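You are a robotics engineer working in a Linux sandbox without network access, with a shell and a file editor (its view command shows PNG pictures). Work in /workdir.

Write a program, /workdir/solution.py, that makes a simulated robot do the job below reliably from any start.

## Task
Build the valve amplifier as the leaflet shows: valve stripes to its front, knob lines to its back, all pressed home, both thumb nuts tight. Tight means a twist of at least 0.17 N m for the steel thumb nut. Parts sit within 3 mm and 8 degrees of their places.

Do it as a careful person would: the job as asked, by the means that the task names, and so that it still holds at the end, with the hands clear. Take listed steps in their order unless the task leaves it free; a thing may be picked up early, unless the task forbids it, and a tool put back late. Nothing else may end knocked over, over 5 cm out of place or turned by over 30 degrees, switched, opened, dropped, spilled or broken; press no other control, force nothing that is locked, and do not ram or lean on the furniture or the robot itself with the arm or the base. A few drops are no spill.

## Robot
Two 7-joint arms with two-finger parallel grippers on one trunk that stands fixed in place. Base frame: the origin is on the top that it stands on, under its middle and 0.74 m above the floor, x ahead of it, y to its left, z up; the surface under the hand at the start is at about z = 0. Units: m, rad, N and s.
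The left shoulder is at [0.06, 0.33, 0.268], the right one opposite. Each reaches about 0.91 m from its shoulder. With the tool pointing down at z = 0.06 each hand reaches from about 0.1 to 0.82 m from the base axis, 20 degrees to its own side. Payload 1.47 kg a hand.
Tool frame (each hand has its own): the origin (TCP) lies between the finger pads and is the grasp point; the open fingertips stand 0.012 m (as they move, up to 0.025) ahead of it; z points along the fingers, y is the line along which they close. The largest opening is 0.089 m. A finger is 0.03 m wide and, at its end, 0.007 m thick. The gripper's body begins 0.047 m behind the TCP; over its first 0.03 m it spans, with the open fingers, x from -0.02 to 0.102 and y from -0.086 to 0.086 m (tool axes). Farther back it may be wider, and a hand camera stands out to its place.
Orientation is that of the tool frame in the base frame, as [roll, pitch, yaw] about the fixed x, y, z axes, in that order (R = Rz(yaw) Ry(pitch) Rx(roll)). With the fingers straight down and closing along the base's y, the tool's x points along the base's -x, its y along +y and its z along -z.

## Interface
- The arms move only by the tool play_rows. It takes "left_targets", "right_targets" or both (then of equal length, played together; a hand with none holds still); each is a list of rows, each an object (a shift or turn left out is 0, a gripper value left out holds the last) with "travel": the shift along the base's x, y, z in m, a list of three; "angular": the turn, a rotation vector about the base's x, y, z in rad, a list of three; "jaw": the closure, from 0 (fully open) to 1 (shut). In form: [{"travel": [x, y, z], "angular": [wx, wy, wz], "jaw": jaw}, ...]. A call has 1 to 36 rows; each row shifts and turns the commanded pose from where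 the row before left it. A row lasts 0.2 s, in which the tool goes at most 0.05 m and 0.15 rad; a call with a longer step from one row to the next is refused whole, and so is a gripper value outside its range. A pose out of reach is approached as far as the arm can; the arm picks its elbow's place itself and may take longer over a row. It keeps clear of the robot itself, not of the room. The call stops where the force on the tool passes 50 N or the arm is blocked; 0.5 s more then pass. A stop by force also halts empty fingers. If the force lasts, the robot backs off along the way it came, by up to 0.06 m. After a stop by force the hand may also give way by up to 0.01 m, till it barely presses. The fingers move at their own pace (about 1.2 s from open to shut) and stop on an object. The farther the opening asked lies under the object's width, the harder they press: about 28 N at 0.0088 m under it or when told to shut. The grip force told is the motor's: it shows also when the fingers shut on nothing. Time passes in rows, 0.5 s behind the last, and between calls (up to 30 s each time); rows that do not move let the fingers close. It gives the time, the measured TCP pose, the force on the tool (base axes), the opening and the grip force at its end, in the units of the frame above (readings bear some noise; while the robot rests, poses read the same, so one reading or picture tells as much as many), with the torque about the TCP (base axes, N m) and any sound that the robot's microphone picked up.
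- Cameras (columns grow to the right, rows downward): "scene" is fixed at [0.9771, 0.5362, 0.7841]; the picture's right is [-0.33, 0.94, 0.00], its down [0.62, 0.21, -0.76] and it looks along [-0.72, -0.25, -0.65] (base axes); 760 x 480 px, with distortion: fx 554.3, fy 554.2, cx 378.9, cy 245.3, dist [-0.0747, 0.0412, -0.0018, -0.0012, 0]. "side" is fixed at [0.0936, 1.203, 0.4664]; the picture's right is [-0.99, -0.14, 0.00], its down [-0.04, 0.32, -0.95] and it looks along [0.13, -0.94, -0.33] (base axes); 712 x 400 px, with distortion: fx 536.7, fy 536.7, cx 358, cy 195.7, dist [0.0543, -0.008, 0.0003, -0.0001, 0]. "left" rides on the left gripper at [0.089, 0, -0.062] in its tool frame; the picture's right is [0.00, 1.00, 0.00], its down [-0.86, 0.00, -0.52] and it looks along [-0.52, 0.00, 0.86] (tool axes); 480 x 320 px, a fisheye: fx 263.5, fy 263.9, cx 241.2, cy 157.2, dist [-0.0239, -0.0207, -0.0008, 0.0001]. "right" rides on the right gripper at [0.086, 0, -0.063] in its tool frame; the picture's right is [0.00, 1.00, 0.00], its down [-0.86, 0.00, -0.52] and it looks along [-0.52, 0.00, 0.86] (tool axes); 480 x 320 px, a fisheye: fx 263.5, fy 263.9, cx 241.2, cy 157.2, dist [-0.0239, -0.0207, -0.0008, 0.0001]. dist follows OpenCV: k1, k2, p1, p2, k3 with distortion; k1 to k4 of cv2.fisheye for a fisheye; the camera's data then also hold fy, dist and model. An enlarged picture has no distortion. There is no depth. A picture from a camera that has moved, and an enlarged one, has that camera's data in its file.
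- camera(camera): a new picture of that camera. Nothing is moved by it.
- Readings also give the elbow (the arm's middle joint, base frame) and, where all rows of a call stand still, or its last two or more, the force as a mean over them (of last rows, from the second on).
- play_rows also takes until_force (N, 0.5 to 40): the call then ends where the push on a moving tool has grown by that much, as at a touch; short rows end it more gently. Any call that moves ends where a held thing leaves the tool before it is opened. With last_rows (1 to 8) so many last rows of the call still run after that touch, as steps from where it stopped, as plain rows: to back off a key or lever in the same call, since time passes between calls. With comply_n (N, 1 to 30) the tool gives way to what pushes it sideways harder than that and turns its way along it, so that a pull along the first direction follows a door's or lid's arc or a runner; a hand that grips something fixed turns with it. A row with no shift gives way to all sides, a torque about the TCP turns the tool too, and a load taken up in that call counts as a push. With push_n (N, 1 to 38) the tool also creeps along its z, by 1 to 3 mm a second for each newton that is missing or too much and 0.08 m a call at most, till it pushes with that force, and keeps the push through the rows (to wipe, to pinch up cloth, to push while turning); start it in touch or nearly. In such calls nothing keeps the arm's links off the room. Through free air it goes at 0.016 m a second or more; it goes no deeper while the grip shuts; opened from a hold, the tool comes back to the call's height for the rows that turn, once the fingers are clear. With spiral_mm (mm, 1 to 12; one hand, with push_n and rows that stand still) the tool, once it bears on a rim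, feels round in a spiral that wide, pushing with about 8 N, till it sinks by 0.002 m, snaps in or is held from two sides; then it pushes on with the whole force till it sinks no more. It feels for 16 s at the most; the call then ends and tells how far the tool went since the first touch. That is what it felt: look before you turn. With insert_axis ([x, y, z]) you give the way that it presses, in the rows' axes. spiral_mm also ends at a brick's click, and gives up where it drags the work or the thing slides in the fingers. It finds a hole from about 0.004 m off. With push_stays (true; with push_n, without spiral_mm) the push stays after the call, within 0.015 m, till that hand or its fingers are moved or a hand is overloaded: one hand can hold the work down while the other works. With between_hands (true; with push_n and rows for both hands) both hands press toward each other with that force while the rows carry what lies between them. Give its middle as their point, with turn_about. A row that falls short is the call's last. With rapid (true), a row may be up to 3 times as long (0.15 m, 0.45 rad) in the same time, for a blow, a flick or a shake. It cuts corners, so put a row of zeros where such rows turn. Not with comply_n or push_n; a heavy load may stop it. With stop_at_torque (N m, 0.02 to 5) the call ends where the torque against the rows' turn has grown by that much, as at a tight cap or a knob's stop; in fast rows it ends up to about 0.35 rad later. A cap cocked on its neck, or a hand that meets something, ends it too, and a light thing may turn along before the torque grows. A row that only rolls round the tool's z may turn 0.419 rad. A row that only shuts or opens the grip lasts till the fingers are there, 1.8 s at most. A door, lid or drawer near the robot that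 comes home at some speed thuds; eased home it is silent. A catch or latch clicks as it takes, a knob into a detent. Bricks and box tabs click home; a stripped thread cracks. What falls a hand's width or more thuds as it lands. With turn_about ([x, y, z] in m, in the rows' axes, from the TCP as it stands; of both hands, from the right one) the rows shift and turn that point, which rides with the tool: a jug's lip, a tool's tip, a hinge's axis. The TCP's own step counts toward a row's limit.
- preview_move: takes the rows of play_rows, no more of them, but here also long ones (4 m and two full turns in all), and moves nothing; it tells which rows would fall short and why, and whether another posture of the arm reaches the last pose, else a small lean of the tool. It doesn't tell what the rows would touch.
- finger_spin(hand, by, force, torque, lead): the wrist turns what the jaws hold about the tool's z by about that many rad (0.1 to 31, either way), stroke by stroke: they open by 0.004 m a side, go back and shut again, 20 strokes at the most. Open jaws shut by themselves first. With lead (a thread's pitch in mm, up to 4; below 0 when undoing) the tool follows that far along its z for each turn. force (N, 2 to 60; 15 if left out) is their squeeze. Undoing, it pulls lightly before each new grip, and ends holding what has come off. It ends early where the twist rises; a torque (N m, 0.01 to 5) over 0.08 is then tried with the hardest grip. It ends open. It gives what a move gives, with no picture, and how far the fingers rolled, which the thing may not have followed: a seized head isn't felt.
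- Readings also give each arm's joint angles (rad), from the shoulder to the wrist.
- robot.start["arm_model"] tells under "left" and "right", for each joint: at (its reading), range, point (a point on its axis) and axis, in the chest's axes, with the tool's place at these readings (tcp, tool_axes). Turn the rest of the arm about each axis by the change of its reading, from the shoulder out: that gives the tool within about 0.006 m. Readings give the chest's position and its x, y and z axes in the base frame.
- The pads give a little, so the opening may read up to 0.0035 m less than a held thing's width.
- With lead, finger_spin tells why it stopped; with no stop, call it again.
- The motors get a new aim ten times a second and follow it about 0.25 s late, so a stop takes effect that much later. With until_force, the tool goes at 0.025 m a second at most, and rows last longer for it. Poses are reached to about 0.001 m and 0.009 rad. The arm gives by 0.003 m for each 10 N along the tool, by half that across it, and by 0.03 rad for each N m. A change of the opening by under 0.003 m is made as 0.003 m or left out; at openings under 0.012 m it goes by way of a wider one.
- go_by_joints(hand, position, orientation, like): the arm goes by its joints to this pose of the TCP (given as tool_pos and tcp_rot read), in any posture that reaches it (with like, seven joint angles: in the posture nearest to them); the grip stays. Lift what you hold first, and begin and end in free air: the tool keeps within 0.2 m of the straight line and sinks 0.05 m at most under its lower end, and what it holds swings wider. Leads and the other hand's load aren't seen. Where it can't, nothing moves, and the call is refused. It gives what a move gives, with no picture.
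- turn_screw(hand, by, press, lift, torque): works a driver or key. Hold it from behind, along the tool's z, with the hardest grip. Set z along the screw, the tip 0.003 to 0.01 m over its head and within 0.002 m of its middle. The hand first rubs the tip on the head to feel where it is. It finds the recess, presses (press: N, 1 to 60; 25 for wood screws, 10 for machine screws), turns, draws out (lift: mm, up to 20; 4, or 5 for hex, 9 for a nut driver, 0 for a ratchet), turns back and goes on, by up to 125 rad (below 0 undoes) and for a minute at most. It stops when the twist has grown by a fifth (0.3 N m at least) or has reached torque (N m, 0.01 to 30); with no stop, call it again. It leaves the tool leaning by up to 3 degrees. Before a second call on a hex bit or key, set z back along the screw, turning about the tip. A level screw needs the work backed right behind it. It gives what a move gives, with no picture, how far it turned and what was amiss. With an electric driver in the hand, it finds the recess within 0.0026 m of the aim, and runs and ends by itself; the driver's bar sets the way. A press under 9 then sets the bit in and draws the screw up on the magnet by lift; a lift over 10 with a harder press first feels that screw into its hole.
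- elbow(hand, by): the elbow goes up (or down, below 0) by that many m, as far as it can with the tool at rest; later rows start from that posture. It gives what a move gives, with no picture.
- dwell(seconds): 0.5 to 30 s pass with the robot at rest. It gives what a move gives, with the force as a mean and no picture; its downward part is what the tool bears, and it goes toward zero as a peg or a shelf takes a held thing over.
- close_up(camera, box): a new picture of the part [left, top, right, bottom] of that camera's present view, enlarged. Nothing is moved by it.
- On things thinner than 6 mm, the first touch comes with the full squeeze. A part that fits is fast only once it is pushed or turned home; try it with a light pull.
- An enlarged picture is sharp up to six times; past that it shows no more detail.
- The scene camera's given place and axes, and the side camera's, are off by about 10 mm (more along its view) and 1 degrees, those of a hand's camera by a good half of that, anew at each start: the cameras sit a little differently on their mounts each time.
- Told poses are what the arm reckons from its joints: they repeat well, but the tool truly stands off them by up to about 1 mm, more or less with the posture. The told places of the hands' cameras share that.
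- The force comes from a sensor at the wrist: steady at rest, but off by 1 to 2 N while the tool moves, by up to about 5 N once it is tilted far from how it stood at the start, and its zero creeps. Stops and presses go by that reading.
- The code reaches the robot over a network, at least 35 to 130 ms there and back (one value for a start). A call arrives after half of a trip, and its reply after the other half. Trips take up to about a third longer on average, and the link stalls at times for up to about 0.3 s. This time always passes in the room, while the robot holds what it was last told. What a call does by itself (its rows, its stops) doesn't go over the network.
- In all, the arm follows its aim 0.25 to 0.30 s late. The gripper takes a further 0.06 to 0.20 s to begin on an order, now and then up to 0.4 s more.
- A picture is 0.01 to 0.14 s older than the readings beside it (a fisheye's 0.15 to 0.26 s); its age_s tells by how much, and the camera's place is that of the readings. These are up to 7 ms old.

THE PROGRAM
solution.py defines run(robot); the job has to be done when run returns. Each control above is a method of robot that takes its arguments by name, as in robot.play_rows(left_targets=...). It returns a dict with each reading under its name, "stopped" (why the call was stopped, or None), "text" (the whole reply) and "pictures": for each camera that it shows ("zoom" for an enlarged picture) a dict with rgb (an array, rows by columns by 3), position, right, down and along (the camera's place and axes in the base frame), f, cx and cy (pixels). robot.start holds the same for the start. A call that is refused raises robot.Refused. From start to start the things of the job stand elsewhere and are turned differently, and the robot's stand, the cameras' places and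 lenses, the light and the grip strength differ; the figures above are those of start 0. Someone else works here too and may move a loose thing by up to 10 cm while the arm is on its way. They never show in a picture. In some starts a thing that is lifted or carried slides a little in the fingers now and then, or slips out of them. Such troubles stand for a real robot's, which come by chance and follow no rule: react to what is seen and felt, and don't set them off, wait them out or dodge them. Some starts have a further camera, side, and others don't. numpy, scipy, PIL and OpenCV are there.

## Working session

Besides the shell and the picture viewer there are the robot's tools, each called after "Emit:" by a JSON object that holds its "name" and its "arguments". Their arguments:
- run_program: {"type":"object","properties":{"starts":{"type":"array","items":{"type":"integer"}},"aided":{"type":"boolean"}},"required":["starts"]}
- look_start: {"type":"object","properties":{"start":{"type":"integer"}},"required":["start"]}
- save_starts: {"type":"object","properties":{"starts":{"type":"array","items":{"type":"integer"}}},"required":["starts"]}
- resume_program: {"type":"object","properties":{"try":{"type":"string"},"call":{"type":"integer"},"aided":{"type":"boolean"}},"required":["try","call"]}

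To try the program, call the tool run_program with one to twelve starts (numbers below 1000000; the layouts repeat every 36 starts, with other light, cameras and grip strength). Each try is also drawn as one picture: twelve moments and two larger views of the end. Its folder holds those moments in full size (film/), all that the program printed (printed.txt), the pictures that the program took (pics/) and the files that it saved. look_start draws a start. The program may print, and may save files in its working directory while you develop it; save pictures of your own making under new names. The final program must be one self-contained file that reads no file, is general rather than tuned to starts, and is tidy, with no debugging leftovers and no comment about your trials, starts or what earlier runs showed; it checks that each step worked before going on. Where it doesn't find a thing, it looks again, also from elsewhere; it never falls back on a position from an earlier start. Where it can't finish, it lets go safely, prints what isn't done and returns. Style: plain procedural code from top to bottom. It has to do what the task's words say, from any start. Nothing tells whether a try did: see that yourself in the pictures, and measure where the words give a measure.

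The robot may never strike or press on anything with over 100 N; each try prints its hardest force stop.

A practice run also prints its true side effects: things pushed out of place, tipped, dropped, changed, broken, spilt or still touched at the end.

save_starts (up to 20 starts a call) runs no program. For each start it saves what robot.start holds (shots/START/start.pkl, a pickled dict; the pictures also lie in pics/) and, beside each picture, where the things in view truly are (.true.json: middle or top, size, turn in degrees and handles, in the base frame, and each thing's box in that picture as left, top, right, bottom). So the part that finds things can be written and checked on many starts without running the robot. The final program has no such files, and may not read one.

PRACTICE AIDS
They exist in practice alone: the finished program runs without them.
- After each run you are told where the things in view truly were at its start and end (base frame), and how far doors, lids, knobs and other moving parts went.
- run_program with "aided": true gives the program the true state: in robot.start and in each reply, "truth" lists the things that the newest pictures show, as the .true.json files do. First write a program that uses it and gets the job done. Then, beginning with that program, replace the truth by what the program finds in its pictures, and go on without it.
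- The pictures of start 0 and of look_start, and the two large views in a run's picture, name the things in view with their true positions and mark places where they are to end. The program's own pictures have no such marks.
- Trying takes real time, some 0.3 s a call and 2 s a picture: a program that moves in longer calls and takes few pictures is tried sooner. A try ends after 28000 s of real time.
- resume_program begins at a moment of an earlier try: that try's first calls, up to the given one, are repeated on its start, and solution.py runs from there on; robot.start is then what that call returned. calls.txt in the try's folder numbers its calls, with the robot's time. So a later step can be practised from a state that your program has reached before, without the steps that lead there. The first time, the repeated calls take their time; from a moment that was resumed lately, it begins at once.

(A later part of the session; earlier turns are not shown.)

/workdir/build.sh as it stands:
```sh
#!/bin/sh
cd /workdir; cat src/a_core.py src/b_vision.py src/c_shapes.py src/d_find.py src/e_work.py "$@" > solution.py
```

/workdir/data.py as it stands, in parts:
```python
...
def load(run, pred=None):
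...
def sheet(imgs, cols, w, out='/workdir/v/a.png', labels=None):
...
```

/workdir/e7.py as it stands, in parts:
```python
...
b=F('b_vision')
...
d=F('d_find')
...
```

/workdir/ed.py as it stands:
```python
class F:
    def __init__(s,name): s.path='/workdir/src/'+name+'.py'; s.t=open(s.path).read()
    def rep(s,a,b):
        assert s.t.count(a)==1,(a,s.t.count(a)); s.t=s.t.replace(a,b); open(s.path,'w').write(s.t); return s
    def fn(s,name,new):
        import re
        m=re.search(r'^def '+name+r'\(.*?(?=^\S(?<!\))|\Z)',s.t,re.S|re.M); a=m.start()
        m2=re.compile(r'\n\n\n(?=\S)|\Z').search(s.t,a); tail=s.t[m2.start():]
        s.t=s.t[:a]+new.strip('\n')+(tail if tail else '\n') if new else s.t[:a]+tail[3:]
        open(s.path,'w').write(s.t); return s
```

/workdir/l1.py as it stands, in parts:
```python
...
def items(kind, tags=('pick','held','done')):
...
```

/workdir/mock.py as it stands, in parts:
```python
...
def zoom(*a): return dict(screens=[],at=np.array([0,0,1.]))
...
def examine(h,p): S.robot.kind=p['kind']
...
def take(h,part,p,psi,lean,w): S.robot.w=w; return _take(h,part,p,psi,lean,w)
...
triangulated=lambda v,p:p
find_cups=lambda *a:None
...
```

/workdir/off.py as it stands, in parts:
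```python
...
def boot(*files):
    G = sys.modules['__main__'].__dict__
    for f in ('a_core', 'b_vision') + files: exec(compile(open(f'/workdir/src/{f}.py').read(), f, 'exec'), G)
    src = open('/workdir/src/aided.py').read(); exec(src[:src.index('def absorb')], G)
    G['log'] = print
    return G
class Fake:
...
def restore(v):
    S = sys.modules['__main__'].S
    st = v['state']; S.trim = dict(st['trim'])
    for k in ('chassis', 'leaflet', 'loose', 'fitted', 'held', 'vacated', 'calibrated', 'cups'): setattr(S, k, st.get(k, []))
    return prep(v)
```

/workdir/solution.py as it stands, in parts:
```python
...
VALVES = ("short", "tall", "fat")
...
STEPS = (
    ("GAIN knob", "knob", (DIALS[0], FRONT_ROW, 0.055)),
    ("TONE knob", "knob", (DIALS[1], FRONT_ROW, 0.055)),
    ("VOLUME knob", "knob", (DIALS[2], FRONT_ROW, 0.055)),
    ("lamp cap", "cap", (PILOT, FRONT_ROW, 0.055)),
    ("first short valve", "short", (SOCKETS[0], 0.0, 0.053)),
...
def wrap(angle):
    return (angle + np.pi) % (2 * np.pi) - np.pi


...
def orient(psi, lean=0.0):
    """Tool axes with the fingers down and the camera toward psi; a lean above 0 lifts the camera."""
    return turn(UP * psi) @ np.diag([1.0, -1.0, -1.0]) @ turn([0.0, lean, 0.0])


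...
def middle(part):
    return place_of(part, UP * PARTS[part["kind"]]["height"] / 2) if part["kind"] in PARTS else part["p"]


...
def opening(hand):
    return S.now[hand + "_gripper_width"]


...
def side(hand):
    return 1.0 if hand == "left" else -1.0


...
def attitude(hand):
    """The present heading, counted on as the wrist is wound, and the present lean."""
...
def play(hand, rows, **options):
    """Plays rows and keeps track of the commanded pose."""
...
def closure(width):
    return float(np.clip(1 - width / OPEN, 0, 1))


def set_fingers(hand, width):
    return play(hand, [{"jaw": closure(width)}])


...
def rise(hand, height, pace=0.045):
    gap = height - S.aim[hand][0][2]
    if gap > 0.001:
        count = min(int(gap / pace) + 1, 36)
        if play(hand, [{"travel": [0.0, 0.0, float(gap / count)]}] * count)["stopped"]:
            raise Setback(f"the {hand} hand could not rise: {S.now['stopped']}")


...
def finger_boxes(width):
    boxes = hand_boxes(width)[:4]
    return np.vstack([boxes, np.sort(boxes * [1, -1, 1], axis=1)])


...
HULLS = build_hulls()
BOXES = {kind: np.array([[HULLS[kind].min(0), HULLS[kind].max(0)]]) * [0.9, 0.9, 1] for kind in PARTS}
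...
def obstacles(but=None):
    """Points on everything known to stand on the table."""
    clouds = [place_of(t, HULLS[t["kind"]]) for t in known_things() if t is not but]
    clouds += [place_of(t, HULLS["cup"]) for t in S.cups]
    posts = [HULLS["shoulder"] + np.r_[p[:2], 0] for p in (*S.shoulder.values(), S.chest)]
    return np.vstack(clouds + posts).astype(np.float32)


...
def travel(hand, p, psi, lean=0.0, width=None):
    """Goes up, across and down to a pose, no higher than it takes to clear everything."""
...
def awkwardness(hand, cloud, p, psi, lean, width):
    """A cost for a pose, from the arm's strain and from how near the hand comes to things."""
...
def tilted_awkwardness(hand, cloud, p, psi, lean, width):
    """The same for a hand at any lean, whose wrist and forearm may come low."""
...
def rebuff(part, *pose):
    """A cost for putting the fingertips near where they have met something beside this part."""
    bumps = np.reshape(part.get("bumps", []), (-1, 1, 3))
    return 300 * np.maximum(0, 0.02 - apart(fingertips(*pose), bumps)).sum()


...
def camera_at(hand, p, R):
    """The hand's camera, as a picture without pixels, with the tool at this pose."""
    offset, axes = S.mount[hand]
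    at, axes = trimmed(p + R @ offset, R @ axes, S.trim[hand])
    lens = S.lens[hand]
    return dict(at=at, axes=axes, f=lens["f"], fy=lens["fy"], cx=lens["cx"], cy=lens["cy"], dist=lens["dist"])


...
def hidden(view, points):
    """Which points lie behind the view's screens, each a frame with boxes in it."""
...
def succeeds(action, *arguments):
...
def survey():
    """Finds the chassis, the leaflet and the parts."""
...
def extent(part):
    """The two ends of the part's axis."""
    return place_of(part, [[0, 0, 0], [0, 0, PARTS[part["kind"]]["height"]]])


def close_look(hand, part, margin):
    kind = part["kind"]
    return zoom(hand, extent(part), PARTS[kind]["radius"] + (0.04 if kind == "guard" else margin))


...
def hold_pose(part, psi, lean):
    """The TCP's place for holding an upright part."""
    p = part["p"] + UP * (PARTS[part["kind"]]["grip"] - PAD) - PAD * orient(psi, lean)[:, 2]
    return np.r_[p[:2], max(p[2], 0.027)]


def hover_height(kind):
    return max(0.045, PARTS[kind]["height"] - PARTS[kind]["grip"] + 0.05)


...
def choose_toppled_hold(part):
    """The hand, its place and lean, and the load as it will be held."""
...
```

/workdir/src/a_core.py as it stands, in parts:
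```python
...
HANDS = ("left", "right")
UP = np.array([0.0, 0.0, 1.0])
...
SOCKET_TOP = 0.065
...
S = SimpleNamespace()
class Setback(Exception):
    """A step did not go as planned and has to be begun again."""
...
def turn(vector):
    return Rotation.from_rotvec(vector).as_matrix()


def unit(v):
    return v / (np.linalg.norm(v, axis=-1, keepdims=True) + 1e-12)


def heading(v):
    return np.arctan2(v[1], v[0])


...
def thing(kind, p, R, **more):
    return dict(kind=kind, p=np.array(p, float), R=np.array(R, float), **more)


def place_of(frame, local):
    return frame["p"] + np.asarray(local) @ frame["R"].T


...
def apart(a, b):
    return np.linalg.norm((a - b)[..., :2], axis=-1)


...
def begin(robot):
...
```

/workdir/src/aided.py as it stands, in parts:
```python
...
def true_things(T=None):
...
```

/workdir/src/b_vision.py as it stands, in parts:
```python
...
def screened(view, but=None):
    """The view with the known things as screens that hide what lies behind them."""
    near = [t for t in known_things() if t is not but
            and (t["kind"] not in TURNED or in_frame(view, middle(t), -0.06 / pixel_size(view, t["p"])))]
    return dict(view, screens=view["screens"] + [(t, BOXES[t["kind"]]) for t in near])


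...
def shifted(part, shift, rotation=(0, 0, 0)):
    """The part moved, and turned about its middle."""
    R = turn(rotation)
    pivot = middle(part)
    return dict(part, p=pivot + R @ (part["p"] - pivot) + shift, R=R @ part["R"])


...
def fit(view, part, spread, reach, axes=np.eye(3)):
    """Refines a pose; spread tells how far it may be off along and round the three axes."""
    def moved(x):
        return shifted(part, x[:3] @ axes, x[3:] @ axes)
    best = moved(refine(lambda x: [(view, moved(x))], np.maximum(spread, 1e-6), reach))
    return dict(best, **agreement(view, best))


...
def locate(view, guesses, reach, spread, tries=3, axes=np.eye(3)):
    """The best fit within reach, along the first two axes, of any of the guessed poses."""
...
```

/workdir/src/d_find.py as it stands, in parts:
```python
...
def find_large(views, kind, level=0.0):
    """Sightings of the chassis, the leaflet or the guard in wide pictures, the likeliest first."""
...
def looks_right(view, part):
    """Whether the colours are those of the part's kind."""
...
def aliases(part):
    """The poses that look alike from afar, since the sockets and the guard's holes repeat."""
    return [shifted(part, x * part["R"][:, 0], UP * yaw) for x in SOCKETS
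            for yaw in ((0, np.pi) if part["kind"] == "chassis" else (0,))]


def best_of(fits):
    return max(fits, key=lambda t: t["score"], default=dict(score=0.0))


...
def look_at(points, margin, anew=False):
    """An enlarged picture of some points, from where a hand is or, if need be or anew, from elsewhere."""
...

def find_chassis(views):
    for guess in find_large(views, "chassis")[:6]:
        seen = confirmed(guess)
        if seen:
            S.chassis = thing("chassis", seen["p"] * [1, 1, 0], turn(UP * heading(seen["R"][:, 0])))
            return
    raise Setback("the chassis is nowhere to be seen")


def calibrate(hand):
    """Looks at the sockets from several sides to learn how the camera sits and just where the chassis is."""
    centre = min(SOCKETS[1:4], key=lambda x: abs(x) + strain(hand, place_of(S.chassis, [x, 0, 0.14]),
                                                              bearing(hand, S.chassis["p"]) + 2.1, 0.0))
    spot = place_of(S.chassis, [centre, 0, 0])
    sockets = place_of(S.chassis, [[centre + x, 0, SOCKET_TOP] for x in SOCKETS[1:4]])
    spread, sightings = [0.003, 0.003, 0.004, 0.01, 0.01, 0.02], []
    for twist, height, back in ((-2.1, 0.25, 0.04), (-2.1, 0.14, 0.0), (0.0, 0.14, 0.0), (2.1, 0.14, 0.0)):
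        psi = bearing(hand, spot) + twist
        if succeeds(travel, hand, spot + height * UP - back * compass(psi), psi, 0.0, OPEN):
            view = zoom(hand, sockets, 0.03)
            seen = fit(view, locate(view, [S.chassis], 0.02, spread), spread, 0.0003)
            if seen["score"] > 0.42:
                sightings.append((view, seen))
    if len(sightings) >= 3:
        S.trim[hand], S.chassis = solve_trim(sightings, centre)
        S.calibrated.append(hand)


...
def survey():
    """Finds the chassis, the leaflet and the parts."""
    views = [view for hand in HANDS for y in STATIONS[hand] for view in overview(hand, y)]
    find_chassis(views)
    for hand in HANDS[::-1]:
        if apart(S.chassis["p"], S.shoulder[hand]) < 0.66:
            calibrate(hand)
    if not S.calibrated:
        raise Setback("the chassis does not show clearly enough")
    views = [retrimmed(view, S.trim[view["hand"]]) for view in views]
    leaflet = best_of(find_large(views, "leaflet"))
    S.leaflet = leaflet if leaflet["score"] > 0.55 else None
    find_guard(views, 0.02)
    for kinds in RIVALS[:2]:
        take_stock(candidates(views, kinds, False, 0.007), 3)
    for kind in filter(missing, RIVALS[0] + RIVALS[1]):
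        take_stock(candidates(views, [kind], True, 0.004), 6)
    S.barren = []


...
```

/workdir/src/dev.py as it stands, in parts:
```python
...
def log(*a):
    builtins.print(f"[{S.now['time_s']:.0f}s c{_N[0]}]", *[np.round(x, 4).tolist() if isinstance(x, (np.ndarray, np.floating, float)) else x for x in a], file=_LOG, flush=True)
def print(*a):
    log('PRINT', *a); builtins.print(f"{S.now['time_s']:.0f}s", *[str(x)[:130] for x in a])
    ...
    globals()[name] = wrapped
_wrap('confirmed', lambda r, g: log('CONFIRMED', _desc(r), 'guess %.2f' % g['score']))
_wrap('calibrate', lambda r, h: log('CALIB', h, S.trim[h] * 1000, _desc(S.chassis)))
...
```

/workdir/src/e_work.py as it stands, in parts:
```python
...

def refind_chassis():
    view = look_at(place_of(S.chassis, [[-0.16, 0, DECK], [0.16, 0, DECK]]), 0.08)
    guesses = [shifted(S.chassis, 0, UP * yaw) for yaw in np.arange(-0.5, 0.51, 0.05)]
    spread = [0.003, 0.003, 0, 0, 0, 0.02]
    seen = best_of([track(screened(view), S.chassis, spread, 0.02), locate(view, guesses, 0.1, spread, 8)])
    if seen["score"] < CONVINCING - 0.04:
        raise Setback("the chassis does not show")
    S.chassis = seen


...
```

```bash
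cd /workdir && grep -h CALIB runs/02[123]_*/log.txt | sed 's/.*CALIB \(\w*\) \[\([^]]*\)\].*/\2/' | python -c "
import sys,numpy as np
A=np.array([[float(x) for x in l.split(',')] for l in sys.stdin]); print(len(A),A.std(0).round(1),abs(A).max(0).round(1), (abs(A).sum(1)==0).sum())"
python - <<'EOF'
from ed import F
f=F('d_find')
f.fn('confirmed','''def at_depths(view, part):
    """The part nearer and farther along the line of sight, as a camera that is not calibrated may see it."""
    ray = unit(part["p"] + SOCKET_TOP * UP - view["at"])
    return [shifted(part, depth * ray) for depth in np.linspace(-0.036, 0.036, 7)]


def confirmed(guess, anew=False):
    """The chassis or the guard as a closer look shows it, if it does."""
    kind = guess["kind"]
    height = SOCKET_TOP if kind == "chassis" else 0.0
    try:
        view = look_at(place_of(guess, [[-0.145, 0, height], [0.145, 0, height]]), 0.04, anew)
    except Setback:
        return None
    view = screened(view) if kind == "guard" else view
    fits = [locate(view, at_depths(view, alias), 0.026, [0.004, 0.004, 0.005, 0.01, 0.01, 0.03], 2)
            for alias in aliases(guess)]
    best = best_of(t for t in fits if kind == "guard" or looks_right(view, t))
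    return best if best["score"] > (0.42 if kind == "guard" else 0.52) else None
''').fn('find_chassis','''def find_chassis(views):
    """Finds the chassis, and calibrates on it the cameras of the hands that reach it."""
    for anew, guess in product((False, True), find_large(views, "chassis")[:5]):
        seen = confirmed(guess, anew)
        if seen:
            S.chassis = thing("chassis", seen["p"] * [1, 1, 0], turn(UP * heading(seen["R"][:, 0])))
            for hand in HANDS[::-1]:
                if apart(S.chassis["p"], S.shoulder[hand]) < 0.66:
                    calibrate(hand)
            if S.calibrated:
                return
            S.chassis = None
    raise Setback("the chassis does not show clearly")
''').rep('''    for hand in HANDS[::-1]:
        if apart(S.chassis["p"], S.shoulder[hand]) < 0.66:
            calibrate(hand)
    if not S.calibrated:
        raise Setback("the chassis does not show clearly enough")
    views =''','''    views =''').rep('''            seen = fit(view, locate(view, [S.chassis], 0.02, spread), spread, 0.0003)
            if seen["score"] > 0.42:
                sightings.append((view, seen))
''','''            seen = fit(view, locate(view, at_depths(view, S.chassis), 0.022, spread), spread, 0.0003)
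            if seen["score"] > 0.42:
                sightings.append((view, seen))
            elif not sightings:
                return
''')
EOF
sed -i "s/_wrap('confirmed', lambda r, g:/_wrap('confirmed', lambda r, g, *a:/" src/dev.py
cat > k4.py <<'EOF'
from off import *
import os
boot('c_shapes','d_find','e_work')
runs=[os.path.basename(d) for d in sorted(glob.glob('runs/02[123]_start*'))][int(sys.argv[1])::2]
for run in runs:
    begin(Fake(run))
    V=load(run,lambda d:d['call']<=75)
    O=[restore(v) for v in V if 'overview' in v['stack']]
    C=[v for v in V if 'find_chassis' in v['stack'] and 'calibrate' not in v['stack']][:1]
    G_=find_large(O,'chassis'); v=restore(C[0]); T=[t for t in true_things(v['truth']) if t['kind']=='chassis'][0]
    t0=time.time()
    fits=[locate(v, at_depths(v, a), 0.026, [0.004, 0.004, 0.005, 0.01, 0.01, 0.03], 2) for a in aliases(G_[0])]
    fits=[t for t in fits if looks_right(v,t)]; b=best_of(fits)
    if 'p' not in b: print(run,'NONE'); continue
    s=f"{run} {((b['p']-T['p'])*1000).round()} {b['score']:.2f} second {max([t['score'] for t in fits if apart(t['p'],b['p'])>.02]+[0]):.2f} {time.time()-t0:.1f}s |"
    ch=thing('chassis',b['p']*[1,1,0],turn(UP*heading(b['R'][:,0]))); spread=[0.003, 0.003, 0.004, 0.01, 0.01, 0.02]
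    for v in V:
        if 'calibrate' in v['stack']:
            v=restore(v); t=fit(v, locate(v, at_depths(v, ch), 0.022, spread), spread, 0.0003); s+=f" {t['score']:.2f}/{apart(t['p'],T['p'])*1000:.0f}"
    print(s,flush=True)
EOF
export OMP_NUM_THREADS=1; (python k4.py 0 > v/m1.txt 2>&1 &) ; python k4.py 1 > v/m2.txt 2>&1; sleep 15; cat v/m1.txt v/m2.txt
```

```text
57 [3.3 3.7 7.1 5.5 5.  3.7] [ 9.1  8.8 16.8 18.5 13.2  8.5] 2
021_start106 [-5. -3. -7.] 0.63 second 0.47 0.8s | 0.83/6 0.78/6 0.73/6 0.78/5
021_start113 NONE
021_start124 [ 2. 10. -7.] 0.66 second 0.52 0.8s | 0.86/9 0.79/8 0.76/9 0.76/9
021_start85 [-12.  10.  -8.] 0.59 second 0.45 0.8s | 0.83/14 0.78/13 0.76/12 0.78/12
021_start91 [ 5.  1. 10.] 0.61 second 0.48 0.8s | 0.86/6 0.78/7 0.77/7 0.77/9
021_start96 [-2.  2. -2.] 0.64 second 0.47 0.8s | 0.84/1 0.80/1 0.77/1 0.76/1
022_start132 [-1.  8.  5.] 0.74 second 0.54 0.9s | 0.86/7 0.83/7 0.82/4 0.81/6 0.85/7 0.76/7 0.80/10 0.75/7
022_start152 [-1. -8. 13.] 0.70 second 0.53 0.7s | 0.86/8 0.82/8 0.83/9 0.80/6 0.84/5 0.78/5 0.79/3 0.77/3
022_start155 [5. 2. 6.] 0.71 second 0.52 0.9s | 0.86/4 0.81/2 0.76/2 0.80/1 0.83/4 0.76/4 0.76/5 0.73/4
022_start158 [-2.  0.  3.] 0.72 second 0.54 0.9s | 0.86/2 0.82/3 0.82/5 0.80/3 0.85/8 0.80/9 0.79/9 0.75/9
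022_start160 [ 1. -4. -4.] 0.70 second 0.53 0.8s | 0.85/4 0.78/3 0.78/2 0.78/2 0.86/5 0.75/6 0.80/3 0.77/6
022_start162 [4. 1. 4.] 0.72 second 0.50 0.8s | 0.87/4 0.83/4 0.83/4 0.82/5 0.85/2 0.79/2 0.76/2 0.78/2
023_start166 [ -3.  -2. -16.] 0.69 second 0.50 0.8s |
023_start168 [  4. -16.   0.] 0.67 second 0.51 1.0s | 0.86/16 0.81/15 0.84/14 0.79/14 0.84/3 0.79/3 0.80/4 0.76/4
023_start171 [ 0. -2. 11.] 0.68 second 0.49 0.9s | 0.86/2 0.82/2 0.82/3 0.80/2 0.84/2 0.79/2 0.78/3 0.77/3
023_start173 [ 4.  4. -9.] 0.65 second 0.48 0.8s | 0.84/5 0.80/5 0.77/6 0.76/7 0.84/1 0.80/0 0.80/1 0.78/2
023_start175 [ 1. -3. 12.] 0.70 second 0.49 0.9s | 0.86/3 0.82/2 0.82/3 0.80/4 0.84/2 0.77/2 0.78/2 0.76/4
023_start191 [  8.  -3. -10.] 0.70 second 0.51 0.8s | 0.86/6 0.80/5 0.77/6 0.80/5 0.87/16 0.84/15 0.80/14 0.79/15
021_start111 NONE
021_start114 [-1. -6.  5.] 0.70 second 0.56 0.7s | 0.86/5 0.83/4 0.79/5 0.79/4
021_start82 [-3. -0.  4.] 0.66 second 0.50 0.9s | 0.85/4 0.81/4 0.79/5 0.78/5
021_start87 [ 0. -1. -4.] 0.58 second 0.35 0.6s |
021_start93 [  3.   4. -14.] 0.57 second 0.41 0.8s | 0.86/5 0.75/4 0.75/2 0.74/3
021_start98 [ -2.   9. -11.] 0.62 second 0.47 0.8s | 0.84/8 0.75/8 0.74/7 0.71/7
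022_start147 [0. 1. 3.] 0.60 second 0.47 0.9s | 0.83/1 0.78/1 0.81/2 0.78/1 0.84/6 0.79/5 0.80/4 0.79/5
022_start153 [ 3. -3.  8.] 0.73 second 0.52 0.9s | 0.86/4 0.83/4 0.84/7 0.81/4 0.84/7 0.76/6 0.75/5 0.76/6
022_start156 [-3.  2.  6.] 0.71 second 0.54 0.9s | 0.85/4 0.81/3 0.80/5 0.78/4 0.86/6 0.81/4 0.80/5 0.77/3
022_start159 [ 6.  5. -6.] 0.63 second 0.46 0.8s | 0.83/6 0.79/6 0.83/5 0.80/6 0.78/7 0.77/7 0.74/7 0.77/7
022_start161 [-0. -0.  7.] 0.77 second 0.57 0.9s | 0.86/1 0.82/1 0.84/1 0.82/3 0.79/2 0.76/3 0.76/3
022_start164 [ 1.  1. -3.] 0.68 second 0.51 0.8s | 0.86/2 0.83/2 0.85/5 0.82/4 0.84/2 0.80/1 0.79/2 0.81/3
023_start167 [  3. -10.  -9.] 0.66 second 0.47 0.9s | 0.83/9 0.78/7 0.82/8 0.77/7 0.84/4 0.78/3 0.73/2 0.76/3
023_start169 [ 2.  3. -2.] 0.66 second 0.50 0.9s | 0.85/3 0.81/3 0.83/3 0.80/4 0.84/11 0.81/11 0.78/11 0.78/11
023_start172 [ 7. -2.  2.] 0.64 second 0.48 0.7s | 0.85/8 0.81/6 0.82/7 0.81/7 0.83/4 0.77/6 0.72/3 0.75/3
023_start174 [-2. -5.  6.] 0.71 second 0.51 0.9s | 0.85/5 0.82/4 0.82/3 0.80/3 0.84/7 0.82/6 0.78/6 0.78/7
023_start188 [-2.  6. -0.] 0.72 second 0.52 0.9s | 0.86/6 0.82/6 0.83/7 0.80/5 0.84/10 0.78/9 0.80/7 0.78/8
023_start196 [  6. -13.  24.] 0.72 second 0.52 0.9s | 0.72/16 0.17/9 0.39/39 0.34/57 0.73/1 0.70/1 0.71/5 0.77/4
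```

```bash
cd /workdir && python - <<'EOF'
from ed import F
F('d_find').rep('''            if seen["score"] > 0.42:
                sightings''','''            if seen["score"] > 0.55:
                sightings''')
EOF
n=$(grep -n "DONE left thumb" runs/023_start172/log.txt | cut -d: -f1); tail -n +$n runs/023_start172/log.txt | head -22 | cut -c1-220; tail -n +$((n+22)) runs/023_start172/log.txt | grep -v " \. " | grep -v "\-> cup" | cut -c1-200 | awk '/sc 0\.[4-9]|PRINT|HOLD|grasp|EXAMINE/' | head -50
```

```text
[802s c365] DONE left thumb nut 
[802s c365]   grasp 2.2898 left [182.0, 182.0] 0.0
[810s c366]  . pick_upright/travel l [0.4758, -0.1004, 0.082] F [-0.2, -0.1, -0.3] w 0.0443 q3,7 0.26 -2.182 
[810s c367] RECOGNISE nut  0.49 [0.477, -0.101, 0.016] -> nut sc 0.49/0.28 at [0.478, -0.1013, 0.0176] yaw -88 tilt 0 ERR [0.0, 1.7, -0.4] yaw 168.1 truetilt 0
[810s c367] EXAMINE nut sc 0.47/0.28 at [0.4781, -0.1012, 0.0175] yaw -88 tilt 1 ERR [0.1, 1.8, -0.5] yaw 168.1 truetilt 0
[810s c367]   grasp 2.2897 left [182.0, 182.0] 0.0
[812s c368]  . take/travel l [0.4774, -0.1003, 0.0831] F [-0.3, -0.1, -0.3] w 0.0443 q3,7 0.26 -2.183 
[815s c369]  . take/feel_along l [0.4771, -0.1008, 0.0377] F [-0.3, -0.4, -0.1] w 0.0443 q3,7 0.248 -2.166 
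[821s c370]  . take/set_fingers l [0.4775, -0.1003, 0.0377] F [2.0, 1.2, 0.1] w 0.0256 q3,7 0.248 -2.164 
[822s c371]  . take/rise l [0.4767, -0.1007, 0.045] F [-0.7, -0.3, -2.7] w 0.0248 q3,7 0.253 -2.168 
[830s c372]  . take/work_loose l [0.4773, -0.1008, 0.0455] F [-0.3, -0.5, -0.9] w 0.0248 q3,7 0.236 -2.171 
[831s c373]  . take/rise l [0.4771, -0.1006, 0.0556] F [0.2, -0.4, -0.8] w 0.0248 q3,7 0.241 -2.173 
[832s c374]  . lower_onto/travel l [0.4773, -0.1008, 0.2074] F [-0.1, -0.3, -0.2] w 0.0 q3,7 0.298 -2.208  the held thing left the tool; 
[832s c374] PRINT right thumb nut: the left hand could not go on: stopped in row 5 (left hand): the held thing left the tool; the commanded pose is now the measured one
[834s c375]  . let_go/set_fingers l [0.4772, -0.1008, 0.2074] F [-0.1, -0.4, -0.3] w 0.0349 q3,7 0.298 -2.208 
[835s c376]  . recover/rise l [0.4772, -0.1009, 0.2283] F [-0.4, -0.2, 0.0] w 0.0349 q3,7 0.304 -2.211 
[836s c377]  . recover/rise l [0.4776, -0.101, 0.2499] F [-0.1, -0.2, -0.2] w 0.0349 q3,7 0.307 -2.215 
[837s c378]  . swing/rise l [0.4769, -0.101, 0.2991] F [0.2, -0.2, -0.5] w 0.0349 q3,7 0.314 -2.218 
[839s c379]  . overview/swing l [0.3806, -0.0373, 0.3634] F [0.2, -0.5, -0.5] w 0.0349 q3,7 0.016 -0.894 
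[840s c380]  . search_for/overview l [0.3813, -0.0379, 0.3633] F [-0.2, -0.7, -0.4] w 0.0 q3,7 0.017 -0.892 
[840s c384] RECOGNISE nut T 0.96 [0.516, -0.152, 0.017] -> knob sc 0.34/0.09 at [0.505, -0.1636, 0.02] yaw 0 tilt 106 ERR [225.0, -341.6, -44.0] yaw 87.0 truetilt 0
[840s c385] RECOGNISE nut T 0.90 [0.52, -0.176, 0.018] -> knob sc 0.39/0.26 at [0.4998, -0.1954, 0.0198] yaw -89 tilt 104 ERR [219.8, -373.4, -44.2] yaw -2.0 truetilt 0
[856s c390] RECOGNISE nut  0.87 [0.486, -0.116, 0.014] -> nut sc 0.40/0.28 at [0.4813, -0.1162, 0.0182] yaw 16 tilt 90 ERR [-2.7, 1.8, -3.8] yaw 2.8 truetilt 90
[861s c392] RECOGNISE nut T 0.40 [0.481, -0.116, 0.018] -> nut sc 0.43/0.31 at [0.4829, -0.1184, 0.02] yaw 100 tilt 96 ERR [-1.1, -0.4, -2.0] yaw 87.2 truetilt 90
[861s c392]   HOLD right [0.4846, -0.1305, 0.0354] psi 98 lean 1.00 w 0.025 mid [-0.006, -0.0, 0.019] stand 2.3
[873s c396] PRINT right thumb nut: the nut is not where it was
[891s c407] RECOGNISE nut T 0.73 [0.341, 0.029, 0.174] -> nut sc 0.40/0.29 at [0.3585, 0.0323, 0.1697] yaw 1 tilt 86 ERR [-125.5, 150.3, 147.7] yaw -12.3 truetilt 90
[896s c409] RECOGNISE nut T 0.40 [0.358, 0.032, 0.17] -> knob sc 0.43/0.02 at [0.3772, 0.0213, 0.1712] yaw -91 tilt 96 ERR [97.2, -156.7, 107.2] yaw -3.7 truetilt 0
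[896s c410] RECOGNISE nut T 0.40 [0.438, 0.026, 0.17] -> knob sc 0.45/0.01 at [0.4249, 0.021, 0.1717] yaw -86 tilt 95 ERR [144.9, -157.0, 107.7] yaw 0.9 truetilt 0
[900s c412] RECOGNISE nut T 0.38 [0.286, 0.029, 0.169] -> knob sc 0.44/0.02 at [0.305, 0.017, 0.1728] yaw -89 tilt 94 ERR [25.0, -161.0, 108.8] yaw -1.5 truetilt 0
[904s c414] RECOGNISE nut T 0.30 [0.318, 0.053, 0.067] -> nut sc 0.59/0.00 at [0.33, 0.0324, 0.064] yaw -95 tilt 92 ERR [-154.0, 150.4, 42.0] yaw -107.7 truetilt 90
[918s c422] RECOGNISE nut T 1.53 [0.272, -0.171, 0.017] -> knob sc 0.40/0.19 at [0.2764, -0.1716, 0.0196] yaw -0 tilt 101 ERR [-3.6, -349.6, -44.4] yaw 86.6 truetilt 0
[932s c429] RECOGNISE nut T 0.31 [0.457, -0.173, 0.02] -> nut sc 0.41/0.22 at [0.4568, -0.1626, 0.0179] yaw -90 tilt 90 ERR [-27.2, -44.6, -4.1] yaw -102.8 truetilt 90
[953s c441] RECOGNISE nut T 0.32 [0.314, 0.161, 0.173] -> nut sc 0.44/0.01 at [0.3278, 0.1784, 0.1736] yaw -180 tilt 58 ERR [-9.2, -147.6, 7.6] yaw -108.0 truetilt 0
[953s c442] RECOGNISE nut T 1.32 [0.317, 0.231, 0.171] -> nut sc 0.49/0.01 at [0.3251, 0.2403, 0.1728] yaw 179 tilt 58 ERR [-11.9, -85.7, 6.8] yaw -108.6 truetilt 0
[953s c443] RECOGNISE nut  0.88 [0.345, 0.214, 0.166] -> knob sc 0.40/0.26 at [0.3454, 0.2296, 0.1646] yaw -88 tilt 0 ERR [67.4, -1.4, 100.6] yaw 0.1 truetilt 0
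[960s c445] RECOGNISE knob  0.40 [0.345, 0.23, 0.165] -> knob sc 0.45/0.05 at [0.3297, 0.2186, 0.1729] yaw 179 tilt 96 ERR [51.7, -12.4, 108.9] yaw -92.6 truetilt 0
[962s c447] RECOGNISE nut  0.84 [0.349, 0.199, 0.166] -> knob sc 0.43/0.05 at [0.3302, 0.1831, 0.1723] yaw 179 tilt 96 ERR [50.2, 5.1, 108.3] yaw -93.7 truetilt 0
[969s c454] RECOGNISE nut T 1.33 [0.572, -0.42, 0.018] -> nut sc 0.51/0.26 at [0.5729, -0.4215, 0.018] yaw 95 tilt 91 ERR [88.9, -303.5, -4.0] yaw 82.1 truetilt 90
[977s c456] RECOGNISE nut T 0.51 [0.573, -0.421, 0.018] -> knob sc 0.48/0.08 at [0.5888, -0.4153, 0.0213] yaw 89 tilt 99 ERR [308.8, -593.3, -42.7] yaw 176.4 truetilt 0
[983s c460] RECOGNISE nut T 1.04 [0.527, -0.44, 0.018] -> knob sc 0.48/0.02 at [0.5465, -0.4275, 0.02] yaw 90 tilt 94 ERR [266.5, -605.5, -44.0] yaw 177.0 truetilt 0
[1013s c479] RECOGNISE nut T 1.11 [0.305, 0.247, 0.165] -> nut sc 0.43/0.01 at [0.3237, 0.2672, 0.1725] yaw 180 tilt 57 ERR [-13.3, -58.8, 6.5] yaw -108.1 truetilt 0
[1063s c510] RECOGNISE nut  0.72 [0.492, 0.757, 0.014] -> knob sc 0.48/0.00 at [0.4692, 0.7419, 0.0198] yaw -84 tilt 92 ERR [193.2, 457.9, -44.2] yaw 2.8 truetilt 0
[1113s c540] RECOGNISE nut  0.47 [0.49, -0.133, 0.014] -> knob sc 0.43/0.07 at [0.5088, -0.1326, 0.0201] yaw 0 tilt 96 ERR [228.8, -310.6, -43.9] yaw 87.1 truetilt 0
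[1154s c553] RECOGNISE nut T 1.11 [0.436, 0.691, 0.018] -> knob sc 0.54/0.00 at [0.4167, 0.6958, 0.0207] yaw -90 tilt 108 ERR [140.7, 411.8, -43.3] yaw -2.5 truetilt 0
[1156s c555] RECOGNISE nut T 1.08 [0.411, 0.736, 0.018] -> knob sc 0.42/0.03 at [0.4017, 0.7416, 0.0195] yaw -91 tilt 98 ERR [125.7, 457.6, -44.5] yaw -4.3 truetilt 0
[1159s c557] RECOGNISE nut T 1.08 [0.407, 0.693, 0.017] -> nut sc 0.45/0.00 at [0.4072, 0.6947, 0.0177] yaw -90 tilt 97 ERR [70.2, 368.7, -148.3] yaw -18.5 truetilt 0
[1159s c560] RECOGNISE nut T 1.03 [0.484, 0.691, 0.017] -> knob sc 0.44/0.00 at [0.4756, 0.6992, 0.02] yaw -90 tilt 109 ERR [199.6, 415.2, -44.0] yaw -2.9 truetilt 0
[1168s c565] RECOGNISE nut T 1.03 [0.413, -0.29, 0.018] -> nut sc 0.47/0.00 at [0.4019, -0.3022, 0.0208] yaw 90 tilt 54 ERR [-82.1, -184.2, -1.2] yaw 76.9 truetilt 90
[1168s c566] RECOGNISE nut T 1.02 [0.39, -0.294, 0.018] -> nut sc 0.42/0.01 at [0.3884, -0.3016, 0.0198] yaw 90 tilt 50 ERR [-95.6, -183.6, -2.2] yaw 77.0 truetilt 90
[1168s c567] PRINT right thumb nut: no nut is to be found
[1198s c582] RECOGNISE knob T 0.31 [0.499, -0.13, 0.013] -> knob sc 0.42/0.09 at [0.5094, -0.1132, 0.0206] yaw -0 tilt 95 ERR [229.4, -291.2, -43.4] yaw 86.6 truetilt 0
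[1202s c584]   HOLD right [0.3544, 0.0388, 0.1881] psi 2 lean 0.45 w 0.025 mid [-0.004, -0.0, 0.018] stand 3.6
[1212s c586] RECOGNISE nut T 0.35 [0.359, 0.039, 0.17] -> nut sc 0.70/0.32 at [0.359, 0.0345, 0.1697] yaw -89 tilt 73 ERR [-125.0, 152.5, 147.7] yaw -102.0 truetilt 90
[1212s c586] EXAMINE nut sc 0.70/0.36 at [0.3586, 0.0338, 0.1679] yaw -89 tilt 72 ERR [-125.4, 151.8, 145.9] yaw -102.0 truetilt 90
[1215s c588] PRINT right thumb nut: the nut is not where it was
[1239s c602] RECOGNISE nut T 1.25 [0.306, 0.16, 0.167] -> nut sc 0.40/0.01 at [0.3265, 0.1788, 0.1729] yaw -180 tilt 59 ERR [-10.5, -147.2, 6.9] yaw -108.0 truetilt 0
[1255s c608] RECOGNISE nut T 0.38 [0.482, -0.118, 0.019] -> nut sc 0.52/0.44 at [0.4856, -0.1171, 0.0169] yaw -23 tilt 88 ERR [1.6, 0.9, -5.1] yaw -36.3 truetilt 90
[1255s c608]   HOLD right [0.4875, -0.1291, 0.0329] psi 99 lean 1.00 w 0.025 mid [-0.007, -0.0, 0.019] stand 2.0
[1273s c613] PRINT right thumb nut: the nut is not where it was
[1296s c626] RECOGNISE nut T 0.39 [0.358, 0.032, 0.17] -> knob sc 0.40/0.04 at [0.371, 0.0211, 0.1713] yaw -97 tilt 96 ERR [91.0, -156.9, 107.3] yaw -9.6 truetilt 0
[1307s c632] RECOGNISE nut T 0.35 [0.439, 0.069, 0.064] -> knob sc 0.52/0.05 at [0.4331, 0.0702, 0.067] yaw 180 tilt 99 ERR [153.1, -107.8, 3.0] yaw -93.2 truetilt 0
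[1320s c640] RECOGNISE nut T 1.32 [0.456, -0.171, 0.017] -> knob sc 0.40/0.17 at [0.4591, -0.1687, 0.0197] yaw -157 tilt 91 ERR [179.1, -346.7, -44.3] yaw -70.1 truetilt 0
[1336s c652] RECOGNISE nut T 0.97 [0.331, 0.205, 0.171] -> knob sc 0.50/0.16 at [0.3291, 0.2126, 0.1727] yaw 175 tilt 92 ERR [51.1, -18.4, 108.7] yaw -96.9 truetilt 0
[1336s c653] RECOGNISE nut T 0.97 [0.353, 0.197, 0.17] -> knob sc 0.46/0.06 at [0.3521, 0.1928, 0.172] yaw -4 tilt 95 ERR [72.1, 14.8, 108.0] yaw 83.1 truetilt 0
[1351s c663] RECOGNISE nut T 1.19 [0.527, -0.435, 0.018] -> knob sc 0.54/0.25 at [0.5277, -0.4373, 0.0191] yaw 89 tilt 100 ERR [247.7, -615.3, -44.9] yaw 176.4 truetilt 0
[1362s c668] RECOGNISE nut T 1.09 [0.389, -0.42, 0.017] -> knob sc 0.42/0.10 at [0.3884, -0.41, 0.0199] yaw 91 tilt 97 ERR [108.4, -588.0, -44.1] yaw 178.1 truetilt 0
[1379s c678] RECOGNISE nut T 1.31 [0.314, 0.285, 0.17] -> knob sc 0.42/0.27 at [0.3346, 0.2939, 0.1649] yaw -88 tilt 0 ERR [58.6, 9.9, 100.9] yaw -0.9 truetilt 0
[1442s c719] RECOGNISE nut  0.64 [0.492, 0.758, 0.013] -> knob sc 0.47/0.00 at [0.4686, 0.7419, 0.0195] yaw -84 tilt 92 ERR [192.6, 457.9, -44.5] yaw 3.3 truetilt 0
[1466s c735] RECOGNISE nut  0.41 [0.354, -0.361, 0.013] -> nut sc 0.42/0.03 at [0.3668, -0.3486, 0.0208] yaw 90 tilt 47 ERR [-117.2, -230.6, -1.2] yaw 76.8 truetilt 90
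[1496s c742] RECOGNISE nut T 1.21 [0.406, 0.688, 0.018] -> nut sc 0.44/0.00 at [0.4066, 0.6944, 0.0179] yaw -90 tilt 96 ERR [69.6, 368.4, -148.1] yaw -18.5 truetilt 0
[1496s c743] RECOGNISE nut T 1.17 [0.431, 0.69, 0.018] -> knob sc 0.56/0.00 at [0.4188, 0.6955, 0.0203] yaw -90 tilt 108 ERR [142.8, 411.5, -43.7] yaw -2.6 truetilt 0
```

```bash
cd /workdir && python - <<'EOF'
from data import *
V=load('023_start172',lambda d:d['call'] in (367,382,383,390,392,395,396,586,588,608,612,613) or 392<d['call']<397 or 608<d['call']<614)
sheet([v['rgb'] for v in V],4,320,labels=[v['hand']+' %d '%v['call']+v['stack'][-1] for v in V])
EOF
grep -n "c39[2-6]\]" runs/023_start172/log.txt | cut -c1-200
```

```text
460:[861s c392] RECOGNISE nut T 0.40 [0.481, -0.116, 0.018] -> nut sc 0.43/0.31 at [0.4829, -0.1184, 0.02] yaw 100 tilt 96 ERR [-1.1, -0.4, -2.0] yaw 87.2 truetilt 90
461:[861s c392]   HOLD right [0.4846, -0.1305, 0.0354] psi 98 lean 1.00 w 0.025 mid [-0.006, -0.0, 0.019] stand 2.3
462:[869s c393]  . swing/rise r [0.4814, -0.0558, 0.3007] F [0.5, 0.4, 0.0] w 0.0 q3,7 0.3 -0.974 
463:[871s c394]  . travel/swing r [0.4452, -0.1361, 0.3208] F [-0.2, 0.0, -0.2] w 0.0 q3,7 -0.019 -2.032 
464:[873s c395]  . pick_toppled/travel r [0.4444, -0.1362, 0.0795] F [-0.4, 0.1, -0.2] w 0.0447 q3,7 0.012 -2.587 
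465:[873s c396] RECOGNISE nut T 0.43 [0.483, -0.118, 0.02] -> cup sc 0.00/0.00 at [0.4829, -0.1184, 0.009] yaw 0 tilt 0
466:[873s c396] PRINT right thumb nut: the nut is not where it was
```

View /workdir/v/a.png

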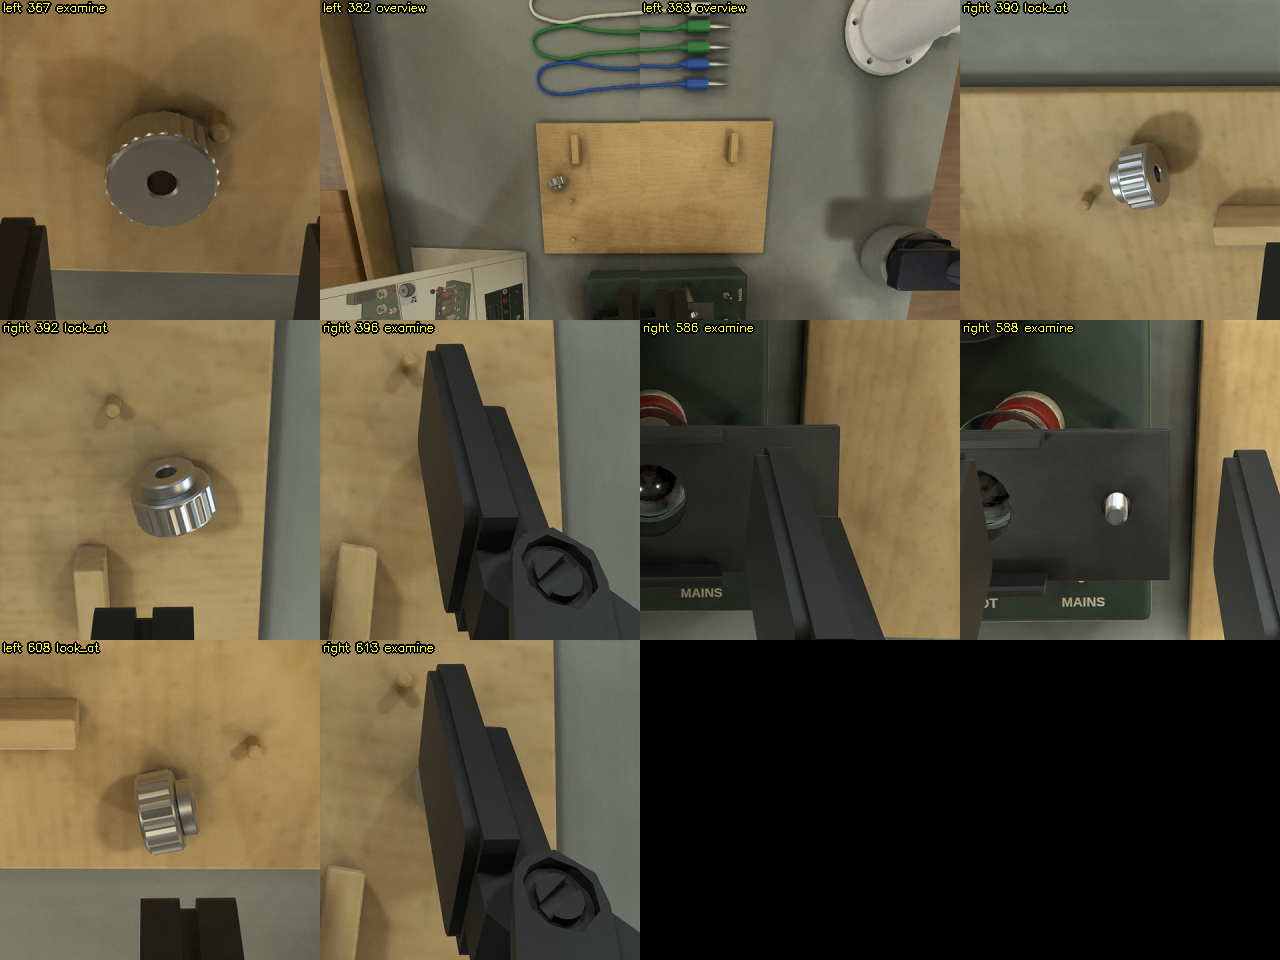

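```bash
cd /workdir && for r in 015_start42 015_start55 021_start85 022_start160; do echo $r; grep -B4 -m1 "left the tool" runs/$r/log.txt | cut -c1-170; done; python - <<'EOF'
from data import *
for r in ('015_start42','015_start55','021_start85'):
    V=load(r,lambda d:d['call']>300)
    seen={}
    for v in V:
        for t in v['truth'] or []:
            if 'nut' in t['name']: seen[tuple(np.round(t['centre'],3))]=t.get('tilt')
    print(r,list(seen.items())[-5:])
EOF
```

```text
015_start42
[400s c250]  . do/travel l [0.4193, -0.0303, 0.0837] F [-0.1, -0.4, 0.2] w 0.0449 q3,7 0.799 1.625
[404s c252]  . do/feel_along l [0.4194, -0.0306, 0.0375] F [-0.2, -0.2, 0.2] w 0.0449 q3,7 0.71 1.684
[405s c253]  . do/set_fingers l [0.4195, -0.0305, 0.0377] F [-0.1, -0.2, 0.3] w 0.0248 q3,7 0.71 1.684
[406s c254]  . do/rise l [0.4198, -0.0303, 0.0623] F [-0.2, 0.2, -0.3] w 0.0248 q3,7 0.749 1.648
[408s c255]  . do/travel l [0.4128, -0.0003, 0.2186] F [-0.2, -0.2, 0.3] w 0.0 q3,7 0.925 1.401 heard: thud stopped in row 7 (left hand): the held thing left the tool; th
015_start55
021_start85
[752s c356]  . take/feel_along l [0.4116, -0.0957, 0.0389] F [0.2, -0.2, -0.2] w 0.0445 q3,7 0.291 -2.073 
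[754s c357]  . take/set_fingers l [0.4116, -0.0956, 0.0388] F [0.2, -0.2, -0.2] w 0.0248 q3,7 0.291 -2.073 
[755s c358]  . take/rise l [0.4123, -0.0954, 0.0489] F [0.1, -0.1, -0.6] w 0.0248 q3,7 0.298 -2.079 
[756s c359]  . take/rise l [0.4122, -0.0954, 0.0577] F [0.5, -0.3, -0.7] w 0.0248 q3,7 0.305 -2.084 
[758s c360]  . lower_onto/travel l [0.4054, -0.0877, 0.2201] F [0.4, -0.1, -0.3] w 0.0 q3,7 0.38 -2.154  the held thing left the tool; 
022_start160
[828s c417]  . take/feel_along l [0.2433, 0.5078, 0.0364] F [-0.5, 0.4, 0.2] w 0.0432 q3,7 0.106 0.213 
[830s c418]  . take/set_fingers l [0.2438, 0.5081, 0.0374] F [-0.3, 0.7, 1.3] w 0.0313 q3,7 0.106 0.215 
[830s c419]  . take/rise l [0.2432, 0.5076, 0.0454] F [-0.5, 0.3, 0.1] w 0.0313 q3,7 0.105 0.218 
[832s c420]  . take/rise l [0.2437, 0.5085, 0.0548] F [-0.5, 0.4, 0.0] w 0.0313 q3,7 0.101 0.22 
[834s c421]  . swing/rise l [0.2439, 0.5079, 0.236] F [-0.9, 0.2, 0.7] w 0.0 q3,7 0.08 0.271  the held thing left the tool; 
015_start42 []
015_start55 []
021_start85 [((np.float64(0.413), np.float64(-0.096), np.float64(0.018)), 0), ((np.float64(0.272), np.float64(0.353), np.float64(0.178)), 0), ((np.float64(0.27), np.float64(0.352), np.float64(0.166)), 0), ((np.float64(0.526), np.float64(-0.253), np.float64(0.013)), 90), ((np.float64(0.526), np.float64(-0.246), np.float64(0.013)), 90)]
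```

```bash
cd /workdir && python - <<'EOF'
from ed import F
f=F('e_work')
f.fn('hold_cost','''def blindness(hand, part, p, psi, lean, width):
    """The share of a part that the chassis and the fingers hide from a hand at this pose."""
    R = orient(psi, lean)
    screens = [(S.chassis, BOXES["chassis"]), (dict(p=p, R=R), finger_boxes(width))]
    return hidden(dict(camera_at(hand, p, R), screens=screens), place_of(part, HULLS[part["kind"]][::7])).mean()


def hold_cost(hand, cloud, part, psi, lean, width):
    """How awkward it is to hold an upright part like this, and to keep it in view."""
    p = hold_pose(part, psi, lean)
    view = dict(camera_at(hand, p, orient(psi, lean)), screens=[(S.chassis, BOXES["chassis"])])
    return (awkwardness(hand, cloud[apart(cloud, p) < 0.22], p, psi, lean, width) + rebuff(part, p, psi, lean, width)
            + 2 * hidden(view, middle(part)[None])[0])
''').fn('pick_toppled','''def size_up(hand, part, hover, psi, lean, width):
    """Learns how a toppled part lies from a picture between the fingers and one from the side."""
    travel(hand, hover, psi, lean, width)
    views = [examine(hand, part)]
    if part["kind"] in VALVES:
        find_cups(screened(zoom(hand, extent(part), 0.05)), part)
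    cloud = obstacles()
    asides = [(hover + orient(psi) @ [0, y, -up], psi, lean, 0.0) for up in (0.0, 0.04) for y in (-0.055, 0.055)]
    cost, aside = min(((tilted_awkwardness(hand, cloud, *pose) + 10 * blindness(hand, part, *pose) + pose[0][2], pose)
                       for pose in asides), key=lambda option: option[0])
    if cost < 20 and succeeds(travel, hand, *aside):
        views.append(screened(close_look(hand, part, 0.018), part))
    part.update(triangulated(views, part))


def pick_toppled(part):
    """Takes a toppled part, if it can with the hand leaning so that the opposite lean stands it up."""
    hand, p, lean, load = choose_toppled_hold(part)
    for _ in range(4):
        size_up(hand, part, p + UP * hover_height(part["kind"]), load["psi"], lean, load["width"] + 0.03)
        viewer, spot = hand, p
        hand, p, lean, load = choose_toppled_hold(part)
        if hand == viewer and apart(p, spot) < 0.03 and abs(wrap(load["psi"] - attitude(hand)[0])) < 0.3:
            part.update(p=p + orient(load["psi"], lean) @ load["p"], R=orient(load["psi"], lean) @ load["R"])
            return take(hand, part, p, load["psi"], lean, load["width"])
    raise Setback(f"the {part['kind']} does not lie still")
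''').rep('''load["psi"], lean, load["width"] + 0.03)''','''load["psi"], lean, load["width"] + 0.02)''')
EOF
cat > src/drops.py <<'EOF'
# development only: lets parts fall on purpose, to practise finding and righting them
tighten = _nospin
_rng = np.random.default_rng(0)
_lower, _dropped = lower_onto, []
def lower_onto(hand, seat):
    if seat not in _dropped:
        _dropped.append(seat)
        d = unit((place_of(S.chassis, seat) - S.aim[hand][0]) * [1, 1, 0]) * _rng.uniform(0, 0.015)
        rise(hand, _rng.uniform(0.09, 0.17))
        w = opening(hand)
        play(hand, [{'travel': (d + 0.01 * UP).tolist(), 'jaw': closure(w + 0.012)}] * 3)
        set_fingers(hand, 0.0)
        raise Setback('DROPPED')
    return _lower(hand, seat)
def _run(robot):
    global _rng
    begin(robot); survey()
    _rng = np.random.default_rng(int(S.chassis['p'][0] * 1e7))
    for k in PLAN():
        t0 = S.now['time_s']
        try:
            carry_out(*STEPS[k]); S.fitted.append(STEPS[k]); builtins.print('OK', STEPS[k][1], round(S.now['time_s'] - t0))
        except Setback as e:
            builtins.print('FAILED', STEPS[k][1], e); log('FAILED', STEPS[k][1])
            if any(S.held.values()): break
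            S.fitted.append(STEPS[k])
def PLAN(): return [12, 0, 13, 3]
_print = print
def print(*a): log('PRINT', *a)
_search, _count = search_for, {}
def search_for(kind):
    n = _count[len(S.fitted)] = _count.get(len(S.fitted), 0) + 1
    if n > 4: raise KeyboardInterrupt
    return _search(kind)
_carry = carry_out
def carry_out(*a):
    try: _carry(*a)
    except KeyboardInterrupt: raise Setback('gave up')
EOF
./build.sh src/dev.py src/drops.py && python -m py_compile solution.py && sed -i 's/^triangulated=.*/triangulated=lambda v,p:p\nclose_look=zoom/' mock.py && OMP_NUM_THREADS=1 python mock.py 16 | tail -5 | cut -c1-200
```

```text
l:knob -12/-0.12 -> -41 c2.3 | l:knob 87/-0.12 -> -4 c2.1 | l:knob 149/-0.12 -> 13 c1.8 | l:cap 41/0.00 -> 41 c1.8 | l:short 96/0.00 -> 101 c1.3 | l:short 47/0.00 -> 124 c0.0 | l:shield -74/0.00 -> -7
  HOLD lean -0.6 w 0.0293 mid [0.02  0.    0.004] stand 0.0 5.5s 
  HOLD lean -0.6 w 0.0293 mid [0.02  0.    0.004] stand 0.0 5.3s l:tall 25/-0.60 PUT [0.36 0.5  0.01] 103/0.99 0.4s
l:tall -20/0.00 -> -92 c0.0 | l:fat 106/0.00 -> 137 c0.0 | l:guard 63/0.00 -> 107 c0.0 | l:nut -14/0.00 -> -18 c2.3 | l:nut 43/0.00 -> 43 c2.3 | 
 cpu 24 sim 433
```

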